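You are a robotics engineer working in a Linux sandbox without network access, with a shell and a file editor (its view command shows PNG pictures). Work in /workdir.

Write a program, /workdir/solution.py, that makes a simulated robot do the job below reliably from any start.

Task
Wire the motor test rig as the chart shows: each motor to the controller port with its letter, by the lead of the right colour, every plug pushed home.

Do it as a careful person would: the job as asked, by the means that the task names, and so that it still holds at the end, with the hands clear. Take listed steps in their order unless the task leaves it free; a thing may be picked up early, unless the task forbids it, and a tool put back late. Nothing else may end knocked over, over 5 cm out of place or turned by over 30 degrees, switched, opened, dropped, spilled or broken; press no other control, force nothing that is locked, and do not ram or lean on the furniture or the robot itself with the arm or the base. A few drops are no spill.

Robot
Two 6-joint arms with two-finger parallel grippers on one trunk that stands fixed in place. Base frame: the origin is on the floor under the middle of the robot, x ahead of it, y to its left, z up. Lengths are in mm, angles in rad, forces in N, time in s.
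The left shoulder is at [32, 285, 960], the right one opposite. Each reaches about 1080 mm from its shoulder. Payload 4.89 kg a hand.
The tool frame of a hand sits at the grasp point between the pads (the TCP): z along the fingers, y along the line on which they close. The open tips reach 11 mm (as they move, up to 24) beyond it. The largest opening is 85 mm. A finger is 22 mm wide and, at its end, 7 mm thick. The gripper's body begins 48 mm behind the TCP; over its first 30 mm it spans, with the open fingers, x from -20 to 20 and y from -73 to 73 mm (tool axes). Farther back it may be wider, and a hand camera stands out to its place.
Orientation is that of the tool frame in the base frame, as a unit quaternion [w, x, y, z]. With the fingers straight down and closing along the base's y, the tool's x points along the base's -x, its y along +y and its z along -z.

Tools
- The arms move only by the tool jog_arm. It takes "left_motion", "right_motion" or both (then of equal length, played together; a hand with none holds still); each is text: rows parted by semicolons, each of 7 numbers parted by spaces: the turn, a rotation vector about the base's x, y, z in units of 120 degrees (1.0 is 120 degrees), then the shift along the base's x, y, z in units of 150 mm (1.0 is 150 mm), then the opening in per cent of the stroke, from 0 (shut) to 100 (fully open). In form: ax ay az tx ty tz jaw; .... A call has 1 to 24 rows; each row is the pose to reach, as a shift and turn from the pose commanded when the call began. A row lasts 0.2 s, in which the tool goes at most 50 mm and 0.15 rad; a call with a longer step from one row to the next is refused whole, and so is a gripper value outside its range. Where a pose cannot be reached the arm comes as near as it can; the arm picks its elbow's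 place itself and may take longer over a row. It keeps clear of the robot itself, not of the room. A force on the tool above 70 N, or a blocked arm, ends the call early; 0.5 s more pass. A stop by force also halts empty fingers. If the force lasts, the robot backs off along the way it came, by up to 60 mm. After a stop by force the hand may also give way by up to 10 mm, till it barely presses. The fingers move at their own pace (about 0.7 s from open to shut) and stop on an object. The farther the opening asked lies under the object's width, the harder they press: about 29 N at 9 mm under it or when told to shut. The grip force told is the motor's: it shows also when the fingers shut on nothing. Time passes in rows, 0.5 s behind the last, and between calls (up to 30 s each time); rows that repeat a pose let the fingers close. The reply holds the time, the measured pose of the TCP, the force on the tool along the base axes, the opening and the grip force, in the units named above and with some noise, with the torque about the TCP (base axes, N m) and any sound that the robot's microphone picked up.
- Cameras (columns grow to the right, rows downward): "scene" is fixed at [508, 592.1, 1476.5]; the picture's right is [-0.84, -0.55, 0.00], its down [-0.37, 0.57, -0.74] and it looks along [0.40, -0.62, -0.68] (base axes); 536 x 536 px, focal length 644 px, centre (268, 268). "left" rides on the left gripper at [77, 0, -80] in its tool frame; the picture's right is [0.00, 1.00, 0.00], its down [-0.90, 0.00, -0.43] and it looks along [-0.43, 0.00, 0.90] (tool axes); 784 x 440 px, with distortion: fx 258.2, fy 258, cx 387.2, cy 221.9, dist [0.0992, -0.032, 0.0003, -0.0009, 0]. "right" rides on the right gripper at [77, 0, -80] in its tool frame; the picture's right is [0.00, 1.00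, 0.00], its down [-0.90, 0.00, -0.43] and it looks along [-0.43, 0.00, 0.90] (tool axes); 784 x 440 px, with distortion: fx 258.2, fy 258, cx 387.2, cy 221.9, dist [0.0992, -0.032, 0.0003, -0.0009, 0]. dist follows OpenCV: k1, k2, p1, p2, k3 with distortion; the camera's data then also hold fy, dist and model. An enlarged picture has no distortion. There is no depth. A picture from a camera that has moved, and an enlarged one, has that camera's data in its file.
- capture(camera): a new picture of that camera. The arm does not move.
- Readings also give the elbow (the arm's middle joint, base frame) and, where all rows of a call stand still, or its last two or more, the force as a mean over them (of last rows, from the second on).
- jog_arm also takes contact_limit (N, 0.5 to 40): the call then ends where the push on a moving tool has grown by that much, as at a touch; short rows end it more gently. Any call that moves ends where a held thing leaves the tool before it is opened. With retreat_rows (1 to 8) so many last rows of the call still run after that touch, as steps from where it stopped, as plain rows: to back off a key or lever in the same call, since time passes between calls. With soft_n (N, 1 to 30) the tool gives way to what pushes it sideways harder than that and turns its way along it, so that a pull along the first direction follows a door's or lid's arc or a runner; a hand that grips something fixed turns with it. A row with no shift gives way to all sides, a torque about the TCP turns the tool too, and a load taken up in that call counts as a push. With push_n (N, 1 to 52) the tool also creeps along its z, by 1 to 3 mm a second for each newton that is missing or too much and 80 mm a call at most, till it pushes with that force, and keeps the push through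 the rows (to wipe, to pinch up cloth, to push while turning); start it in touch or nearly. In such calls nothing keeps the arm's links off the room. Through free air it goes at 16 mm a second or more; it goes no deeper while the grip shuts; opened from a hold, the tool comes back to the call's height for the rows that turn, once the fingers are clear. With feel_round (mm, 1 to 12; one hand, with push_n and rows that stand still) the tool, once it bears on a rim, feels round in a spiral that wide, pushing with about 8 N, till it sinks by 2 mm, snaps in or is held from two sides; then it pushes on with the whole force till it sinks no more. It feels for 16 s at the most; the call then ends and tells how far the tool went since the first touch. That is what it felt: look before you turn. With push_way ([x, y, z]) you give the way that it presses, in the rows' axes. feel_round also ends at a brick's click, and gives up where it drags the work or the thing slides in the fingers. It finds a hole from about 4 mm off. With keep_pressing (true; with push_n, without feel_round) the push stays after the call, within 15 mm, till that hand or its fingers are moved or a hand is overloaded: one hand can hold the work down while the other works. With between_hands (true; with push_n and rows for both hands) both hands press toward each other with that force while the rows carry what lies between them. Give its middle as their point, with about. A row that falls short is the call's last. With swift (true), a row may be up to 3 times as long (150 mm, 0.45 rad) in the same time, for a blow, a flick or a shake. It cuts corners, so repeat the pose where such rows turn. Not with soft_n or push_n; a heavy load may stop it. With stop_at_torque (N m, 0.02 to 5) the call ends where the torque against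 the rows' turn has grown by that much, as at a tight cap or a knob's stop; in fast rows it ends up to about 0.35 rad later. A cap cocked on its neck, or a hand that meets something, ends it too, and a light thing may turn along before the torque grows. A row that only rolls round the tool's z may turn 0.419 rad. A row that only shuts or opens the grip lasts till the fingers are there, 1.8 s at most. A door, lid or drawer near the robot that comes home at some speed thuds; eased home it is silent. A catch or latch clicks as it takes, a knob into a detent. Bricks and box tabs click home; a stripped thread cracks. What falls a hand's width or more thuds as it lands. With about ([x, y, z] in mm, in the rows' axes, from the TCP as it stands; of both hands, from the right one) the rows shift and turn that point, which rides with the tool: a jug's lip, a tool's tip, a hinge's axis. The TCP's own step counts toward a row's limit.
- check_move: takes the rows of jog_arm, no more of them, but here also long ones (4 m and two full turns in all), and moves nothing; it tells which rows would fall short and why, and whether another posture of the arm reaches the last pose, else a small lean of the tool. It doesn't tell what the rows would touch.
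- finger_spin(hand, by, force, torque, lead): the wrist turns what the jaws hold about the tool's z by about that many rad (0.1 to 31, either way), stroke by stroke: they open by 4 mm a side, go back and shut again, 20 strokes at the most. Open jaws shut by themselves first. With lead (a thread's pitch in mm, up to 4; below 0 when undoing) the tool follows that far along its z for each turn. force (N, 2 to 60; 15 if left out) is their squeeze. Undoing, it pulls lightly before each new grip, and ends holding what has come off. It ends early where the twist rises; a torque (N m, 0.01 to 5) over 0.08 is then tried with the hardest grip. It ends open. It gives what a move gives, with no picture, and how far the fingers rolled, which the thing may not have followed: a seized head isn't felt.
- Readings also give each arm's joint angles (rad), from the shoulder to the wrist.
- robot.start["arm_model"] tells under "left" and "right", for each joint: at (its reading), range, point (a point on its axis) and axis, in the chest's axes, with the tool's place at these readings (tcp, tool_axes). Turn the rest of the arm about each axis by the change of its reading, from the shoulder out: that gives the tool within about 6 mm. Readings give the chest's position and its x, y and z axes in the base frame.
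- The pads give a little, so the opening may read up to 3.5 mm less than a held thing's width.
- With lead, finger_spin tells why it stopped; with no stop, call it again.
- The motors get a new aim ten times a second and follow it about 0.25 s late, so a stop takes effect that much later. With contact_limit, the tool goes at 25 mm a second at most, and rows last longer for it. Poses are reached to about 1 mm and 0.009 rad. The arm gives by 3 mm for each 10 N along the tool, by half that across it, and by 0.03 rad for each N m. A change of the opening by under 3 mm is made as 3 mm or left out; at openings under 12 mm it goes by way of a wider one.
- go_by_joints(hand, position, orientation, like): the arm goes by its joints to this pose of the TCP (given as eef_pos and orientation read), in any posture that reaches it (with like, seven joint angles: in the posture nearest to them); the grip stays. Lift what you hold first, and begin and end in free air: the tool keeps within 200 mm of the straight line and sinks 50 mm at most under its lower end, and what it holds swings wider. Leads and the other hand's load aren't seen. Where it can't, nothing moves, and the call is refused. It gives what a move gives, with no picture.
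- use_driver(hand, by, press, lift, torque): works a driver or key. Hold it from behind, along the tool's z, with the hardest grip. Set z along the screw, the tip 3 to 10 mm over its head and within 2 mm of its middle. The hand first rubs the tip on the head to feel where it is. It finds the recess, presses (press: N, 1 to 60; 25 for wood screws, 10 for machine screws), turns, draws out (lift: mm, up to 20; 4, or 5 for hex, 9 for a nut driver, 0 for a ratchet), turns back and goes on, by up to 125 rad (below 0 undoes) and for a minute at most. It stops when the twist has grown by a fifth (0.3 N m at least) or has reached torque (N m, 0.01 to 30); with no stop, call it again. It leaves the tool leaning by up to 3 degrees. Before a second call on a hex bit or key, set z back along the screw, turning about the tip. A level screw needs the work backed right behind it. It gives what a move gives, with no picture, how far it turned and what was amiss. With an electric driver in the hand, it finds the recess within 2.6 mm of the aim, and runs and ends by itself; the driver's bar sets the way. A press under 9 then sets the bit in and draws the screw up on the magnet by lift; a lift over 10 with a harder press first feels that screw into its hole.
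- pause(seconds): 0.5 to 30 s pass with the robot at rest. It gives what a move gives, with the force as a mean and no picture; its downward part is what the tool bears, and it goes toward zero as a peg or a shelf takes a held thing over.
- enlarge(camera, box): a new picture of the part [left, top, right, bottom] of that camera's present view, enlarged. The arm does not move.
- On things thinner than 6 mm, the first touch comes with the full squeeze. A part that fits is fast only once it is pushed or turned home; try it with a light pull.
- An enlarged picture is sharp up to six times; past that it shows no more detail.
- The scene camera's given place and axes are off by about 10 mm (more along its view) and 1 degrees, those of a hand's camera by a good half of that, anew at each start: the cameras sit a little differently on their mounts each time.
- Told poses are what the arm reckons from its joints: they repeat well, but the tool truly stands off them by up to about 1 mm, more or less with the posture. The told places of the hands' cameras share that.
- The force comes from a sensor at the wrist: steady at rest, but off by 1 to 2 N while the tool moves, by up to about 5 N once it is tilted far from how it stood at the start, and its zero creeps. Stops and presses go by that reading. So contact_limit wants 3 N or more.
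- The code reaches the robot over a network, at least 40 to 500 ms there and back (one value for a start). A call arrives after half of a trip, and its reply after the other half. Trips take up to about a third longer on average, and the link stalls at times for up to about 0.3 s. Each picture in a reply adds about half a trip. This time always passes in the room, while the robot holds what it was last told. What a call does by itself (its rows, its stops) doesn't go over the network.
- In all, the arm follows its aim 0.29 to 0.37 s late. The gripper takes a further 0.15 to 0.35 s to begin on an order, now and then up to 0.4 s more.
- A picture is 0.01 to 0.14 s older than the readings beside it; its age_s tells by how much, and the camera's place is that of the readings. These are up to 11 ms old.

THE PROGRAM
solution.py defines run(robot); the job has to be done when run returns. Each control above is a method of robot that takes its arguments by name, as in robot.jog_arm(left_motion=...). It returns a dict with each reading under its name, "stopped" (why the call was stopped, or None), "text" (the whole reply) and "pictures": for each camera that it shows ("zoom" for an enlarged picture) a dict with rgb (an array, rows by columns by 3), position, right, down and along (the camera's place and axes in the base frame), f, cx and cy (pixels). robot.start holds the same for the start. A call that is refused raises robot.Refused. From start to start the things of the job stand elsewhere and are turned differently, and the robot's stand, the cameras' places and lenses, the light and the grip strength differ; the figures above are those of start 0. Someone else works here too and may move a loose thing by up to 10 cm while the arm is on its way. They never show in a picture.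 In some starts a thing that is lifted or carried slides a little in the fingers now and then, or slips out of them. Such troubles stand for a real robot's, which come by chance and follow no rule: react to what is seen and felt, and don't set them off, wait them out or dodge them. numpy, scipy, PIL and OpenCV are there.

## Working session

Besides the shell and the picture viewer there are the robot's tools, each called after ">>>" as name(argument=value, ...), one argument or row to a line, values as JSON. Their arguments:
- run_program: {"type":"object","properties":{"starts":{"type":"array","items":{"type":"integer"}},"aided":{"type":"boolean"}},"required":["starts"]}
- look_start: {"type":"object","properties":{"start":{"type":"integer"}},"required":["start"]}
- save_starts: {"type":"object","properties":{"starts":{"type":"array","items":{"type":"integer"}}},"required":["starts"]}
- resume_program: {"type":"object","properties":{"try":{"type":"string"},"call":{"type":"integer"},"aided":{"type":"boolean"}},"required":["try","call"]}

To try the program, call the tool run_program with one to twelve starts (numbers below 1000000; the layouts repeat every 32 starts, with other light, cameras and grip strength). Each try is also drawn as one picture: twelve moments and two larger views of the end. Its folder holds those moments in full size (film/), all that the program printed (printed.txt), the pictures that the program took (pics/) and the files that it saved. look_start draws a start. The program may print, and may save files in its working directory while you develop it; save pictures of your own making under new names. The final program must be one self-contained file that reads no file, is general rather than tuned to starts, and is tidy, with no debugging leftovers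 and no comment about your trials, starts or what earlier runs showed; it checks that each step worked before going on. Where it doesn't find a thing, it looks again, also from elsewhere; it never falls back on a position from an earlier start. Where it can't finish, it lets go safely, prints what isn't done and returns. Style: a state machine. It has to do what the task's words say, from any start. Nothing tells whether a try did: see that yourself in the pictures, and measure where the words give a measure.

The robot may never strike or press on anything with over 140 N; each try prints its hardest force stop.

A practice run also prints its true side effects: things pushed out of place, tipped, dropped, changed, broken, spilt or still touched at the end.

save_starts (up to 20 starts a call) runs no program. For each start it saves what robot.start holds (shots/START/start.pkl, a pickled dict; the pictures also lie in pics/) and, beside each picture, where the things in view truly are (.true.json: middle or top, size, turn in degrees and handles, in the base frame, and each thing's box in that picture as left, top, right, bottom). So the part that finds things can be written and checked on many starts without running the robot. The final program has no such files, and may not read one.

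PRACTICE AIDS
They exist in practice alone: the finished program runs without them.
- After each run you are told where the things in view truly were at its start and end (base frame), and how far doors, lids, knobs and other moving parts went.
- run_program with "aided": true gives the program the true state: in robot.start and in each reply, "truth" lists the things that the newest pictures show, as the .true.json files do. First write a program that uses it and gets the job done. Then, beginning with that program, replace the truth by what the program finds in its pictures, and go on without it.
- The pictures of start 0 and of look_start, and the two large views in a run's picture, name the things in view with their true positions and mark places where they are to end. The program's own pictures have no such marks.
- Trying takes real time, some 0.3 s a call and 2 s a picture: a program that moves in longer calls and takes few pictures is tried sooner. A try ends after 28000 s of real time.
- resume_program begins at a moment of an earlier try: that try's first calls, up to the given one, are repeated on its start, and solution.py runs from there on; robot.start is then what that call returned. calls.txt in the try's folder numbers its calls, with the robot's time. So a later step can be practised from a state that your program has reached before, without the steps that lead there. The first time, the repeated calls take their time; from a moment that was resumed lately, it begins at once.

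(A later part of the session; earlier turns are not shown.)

```bash
cd /workdir && grep -h "^pushed" runs/025_start6/log.txt | head -2; grep -h -o "heard[^']*" runs/02[3-7]*/moves.txt | sort | uniq -c; grep -h -E "^(True|False)$" runs/02[45]*/log.txt | sort | uniq -c; grep -h "^rig" runs/025_start6/log.txt runs/025_start29/log.txt; grep -h -E "^(A|B) " runs/02[45]*/log.txt | sed 's/nose=.*\]//' | awk '{print}' | sed -E 's/\.[0-9]+//g; s/ +/ /g' | sort | head -80 | paste - - - | cut -c1-200
```

```text
pushed [0.7  0.12 0.67] [-1.7 -0.4  4.9] ['the left tool went since the first touch: [1.7, 1.0, -5.7]', 'heard: snap', 'stopped in row 3 (left hand): it sank and bears again, or is held from two sides; the comm']
pushed [-0.3   0.27 -0.5 ] [-1.5 -1.3  6.6] ['the left tool went since the first touch: [-1.3, 0.3, -5.8]', 'heard: snap', 'stopped in row 3 (left hand): it sank and bears again, or is held from two sides; the comm']
     45 heard: snap
     44 True
rig [0.08 0.35 0.  ] 0.0 [9]
rig [ 0.13 -0.66  0.  ] 0.057245758847772915 [0 1 2 3 4 5 8]
rig [-0.11  0.31  0.  ] -0.11569610459137344 [3 4 8]
rig [ 0.12 -0.07  0.  ] -0.05745559951235379 [0 2 3 4 5 7]
rig [-0.29  0.09  0.  ] 0.0900692055138642 [2 4 7]
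rig [ 0.22 -0.14  0.  ] 0.05958053132826264 [0 2 5]
rig [-0.14  0.39  0.  ] -0.03469327038799788 [2 4 6]
rig [-0.3  -0.33  0.  ] 0.0666809246165524 [2 4]
rig [0.35 0.44 0.  ] -0.09660092133364256 [2 5]
rig [-0.21 -0.46  0.  ] 0.0 [2]
rig [0.06 0.58 0.  ] 0.0 [9]
rig [-0.49 -0.45  0.  ] -0.03181843257691402 [0 1 2 3 4 5 6 8]
rig [0.35 0.17 0.  ] 0.017599650788113114 [3 4 8]
rig [-0.45 -0.16  0.  ] -0.04611929744842712 [2 3 4 5 7]
rig [0.56 0.4  0.  ] 0.03495381889066632 [2 4 7]
rig [-0.52 -0.26  0.  ] -0.027302032744113195 [0 2 5]
A p=[ -0 -21 -202] tilt=33 wide_az=-103	A p=[ -0 32 -225] tilt=10 wide_az=-103	A p=[ 10 19. -216] tilt=11 wide_az=-102
A p=[ 10 29 -200] tilt=10 wide_az=-102	A p=[ 10 35 -197] tilt=9 wide_az=-99	A p=[ 11 24 -217 ] tilt=12 wide_az=-106
A p=[ 12 29 -214] tilt=11 wide_az=-103	A p=[ 12 34 -212] tilt=9 wide_az=-111	A p=[ 12 37 -195] tilt=9 wide_az=-100
A p=[ 12 37 -233] tilt=12 wide_az=-105	A p=[ 13 29 -217] tilt=10 wide_az=-106	A p=[ 13 31 -215] tilt=5 wide_az=-104
A p=[ 13 33 -239] tilt=12 wide_az=-105	A p=[ 13 34 -218 ] tilt=11 wide_az=-103	A p=[ 13 35 -226] tilt=11 wide_az=-105
A p=[ 13 35 -239] tilt=12 wide_az=-105	A p=[ 13 36 -223] tilt=12 wide_az=-105	A p=[ 13 36 -238] tilt=12 wide_az=-106
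A p=[ 14 37 -235] tilt=10 wide_az=-105	A p=[ 15 35 -234] tilt=11 wide_az=-105	A p=[ 15 39 -234] tilt=6 wide_az=-106
A p=[ 15 47 -199] tilt=16 wide_az=-102	A p=[ 7 20 -211] tilt=11 wide_az=-102	A p=[ 9 17 -214 ] tilt=11 wide_az=-102
A p=[ 9 18 -209] tilt=10 wide_az=-106	A p=[ 9 22 -213] tilt=11 wide_az=-103	A p=[ 9 22 -216 ] tilt=11 wide_az=-104
A p=[ 9 25 -211] tilt=11 wide_az=-103	A p=[ 9 39 -229] tilt=9 wide_az=-105	B p=[ -51 -15 -280 ] tilt=15 wide_az=-69 149
B p=[ -56 26 -233] tilt=5 wide_az=-21 150	B p=[ -57 27 -229] tilt=3 wide_az=-19 150	B p=[ -58 20 -237] tilt=9 wide_az=0 149
B p=[ -58 25 -228] tilt=2 wide_az=-21 150	B p=[ -58 27 -228] tilt=4 wide_az=-24 150	B p=[ -59 12 -234] tilt=4 wide_az=-20 150
B p=[ -59 23 -228] tilt=9 wide_az=-17 150	B p=[ -59 24 -224] tilt=2 wide_az=-13 150	B p=[ -59 24 -230] tilt=2 wide_az=-16 150
B p=[ -59 25 -231] tilt=1 wide_az=-17 149	B p=[ -60 18 -240] tilt=3 wide_az=-15 150	B p=[ -60 26 -233] tilt=4 wide_az=-23 150
B p=[ -62 18 -233] tilt=4 wide_az=-0 149	B p=[ -63 25 -232] tilt=2 wide_az=-0 150	B p=[ -64 19 -229] tilt=8 wide_az=-23 149
B p=[ -64 19 -231 ] tilt=3 wide_az=-0 149	B p=[ -65 20 -233] tilt=4 wide_az=-17 149	B p=[ -66 21 -233] tilt=3 wide_az=14 149
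B p=[ -67 2 -214] tilt=28 wide_az=43 150	B p=[ -67 7 -210 ] tilt=38 wide_az=45 150	B p=[ -67 9 -240] tilt=5 wide_az=6 149
B p=[ -68 17 -228] tilt=4 wide_az=32 150	B p=[ -69 6 -225] tilt=5 wide_az=-110 150	B p=[ -70 13 -231] tilt=7 wide_az=61 150
B p=[ -71 14 -234] tilt=5 wide_az=-118 150	B p=[ -73 15 -223 ] tilt=8 wide_az=-110 149	
```

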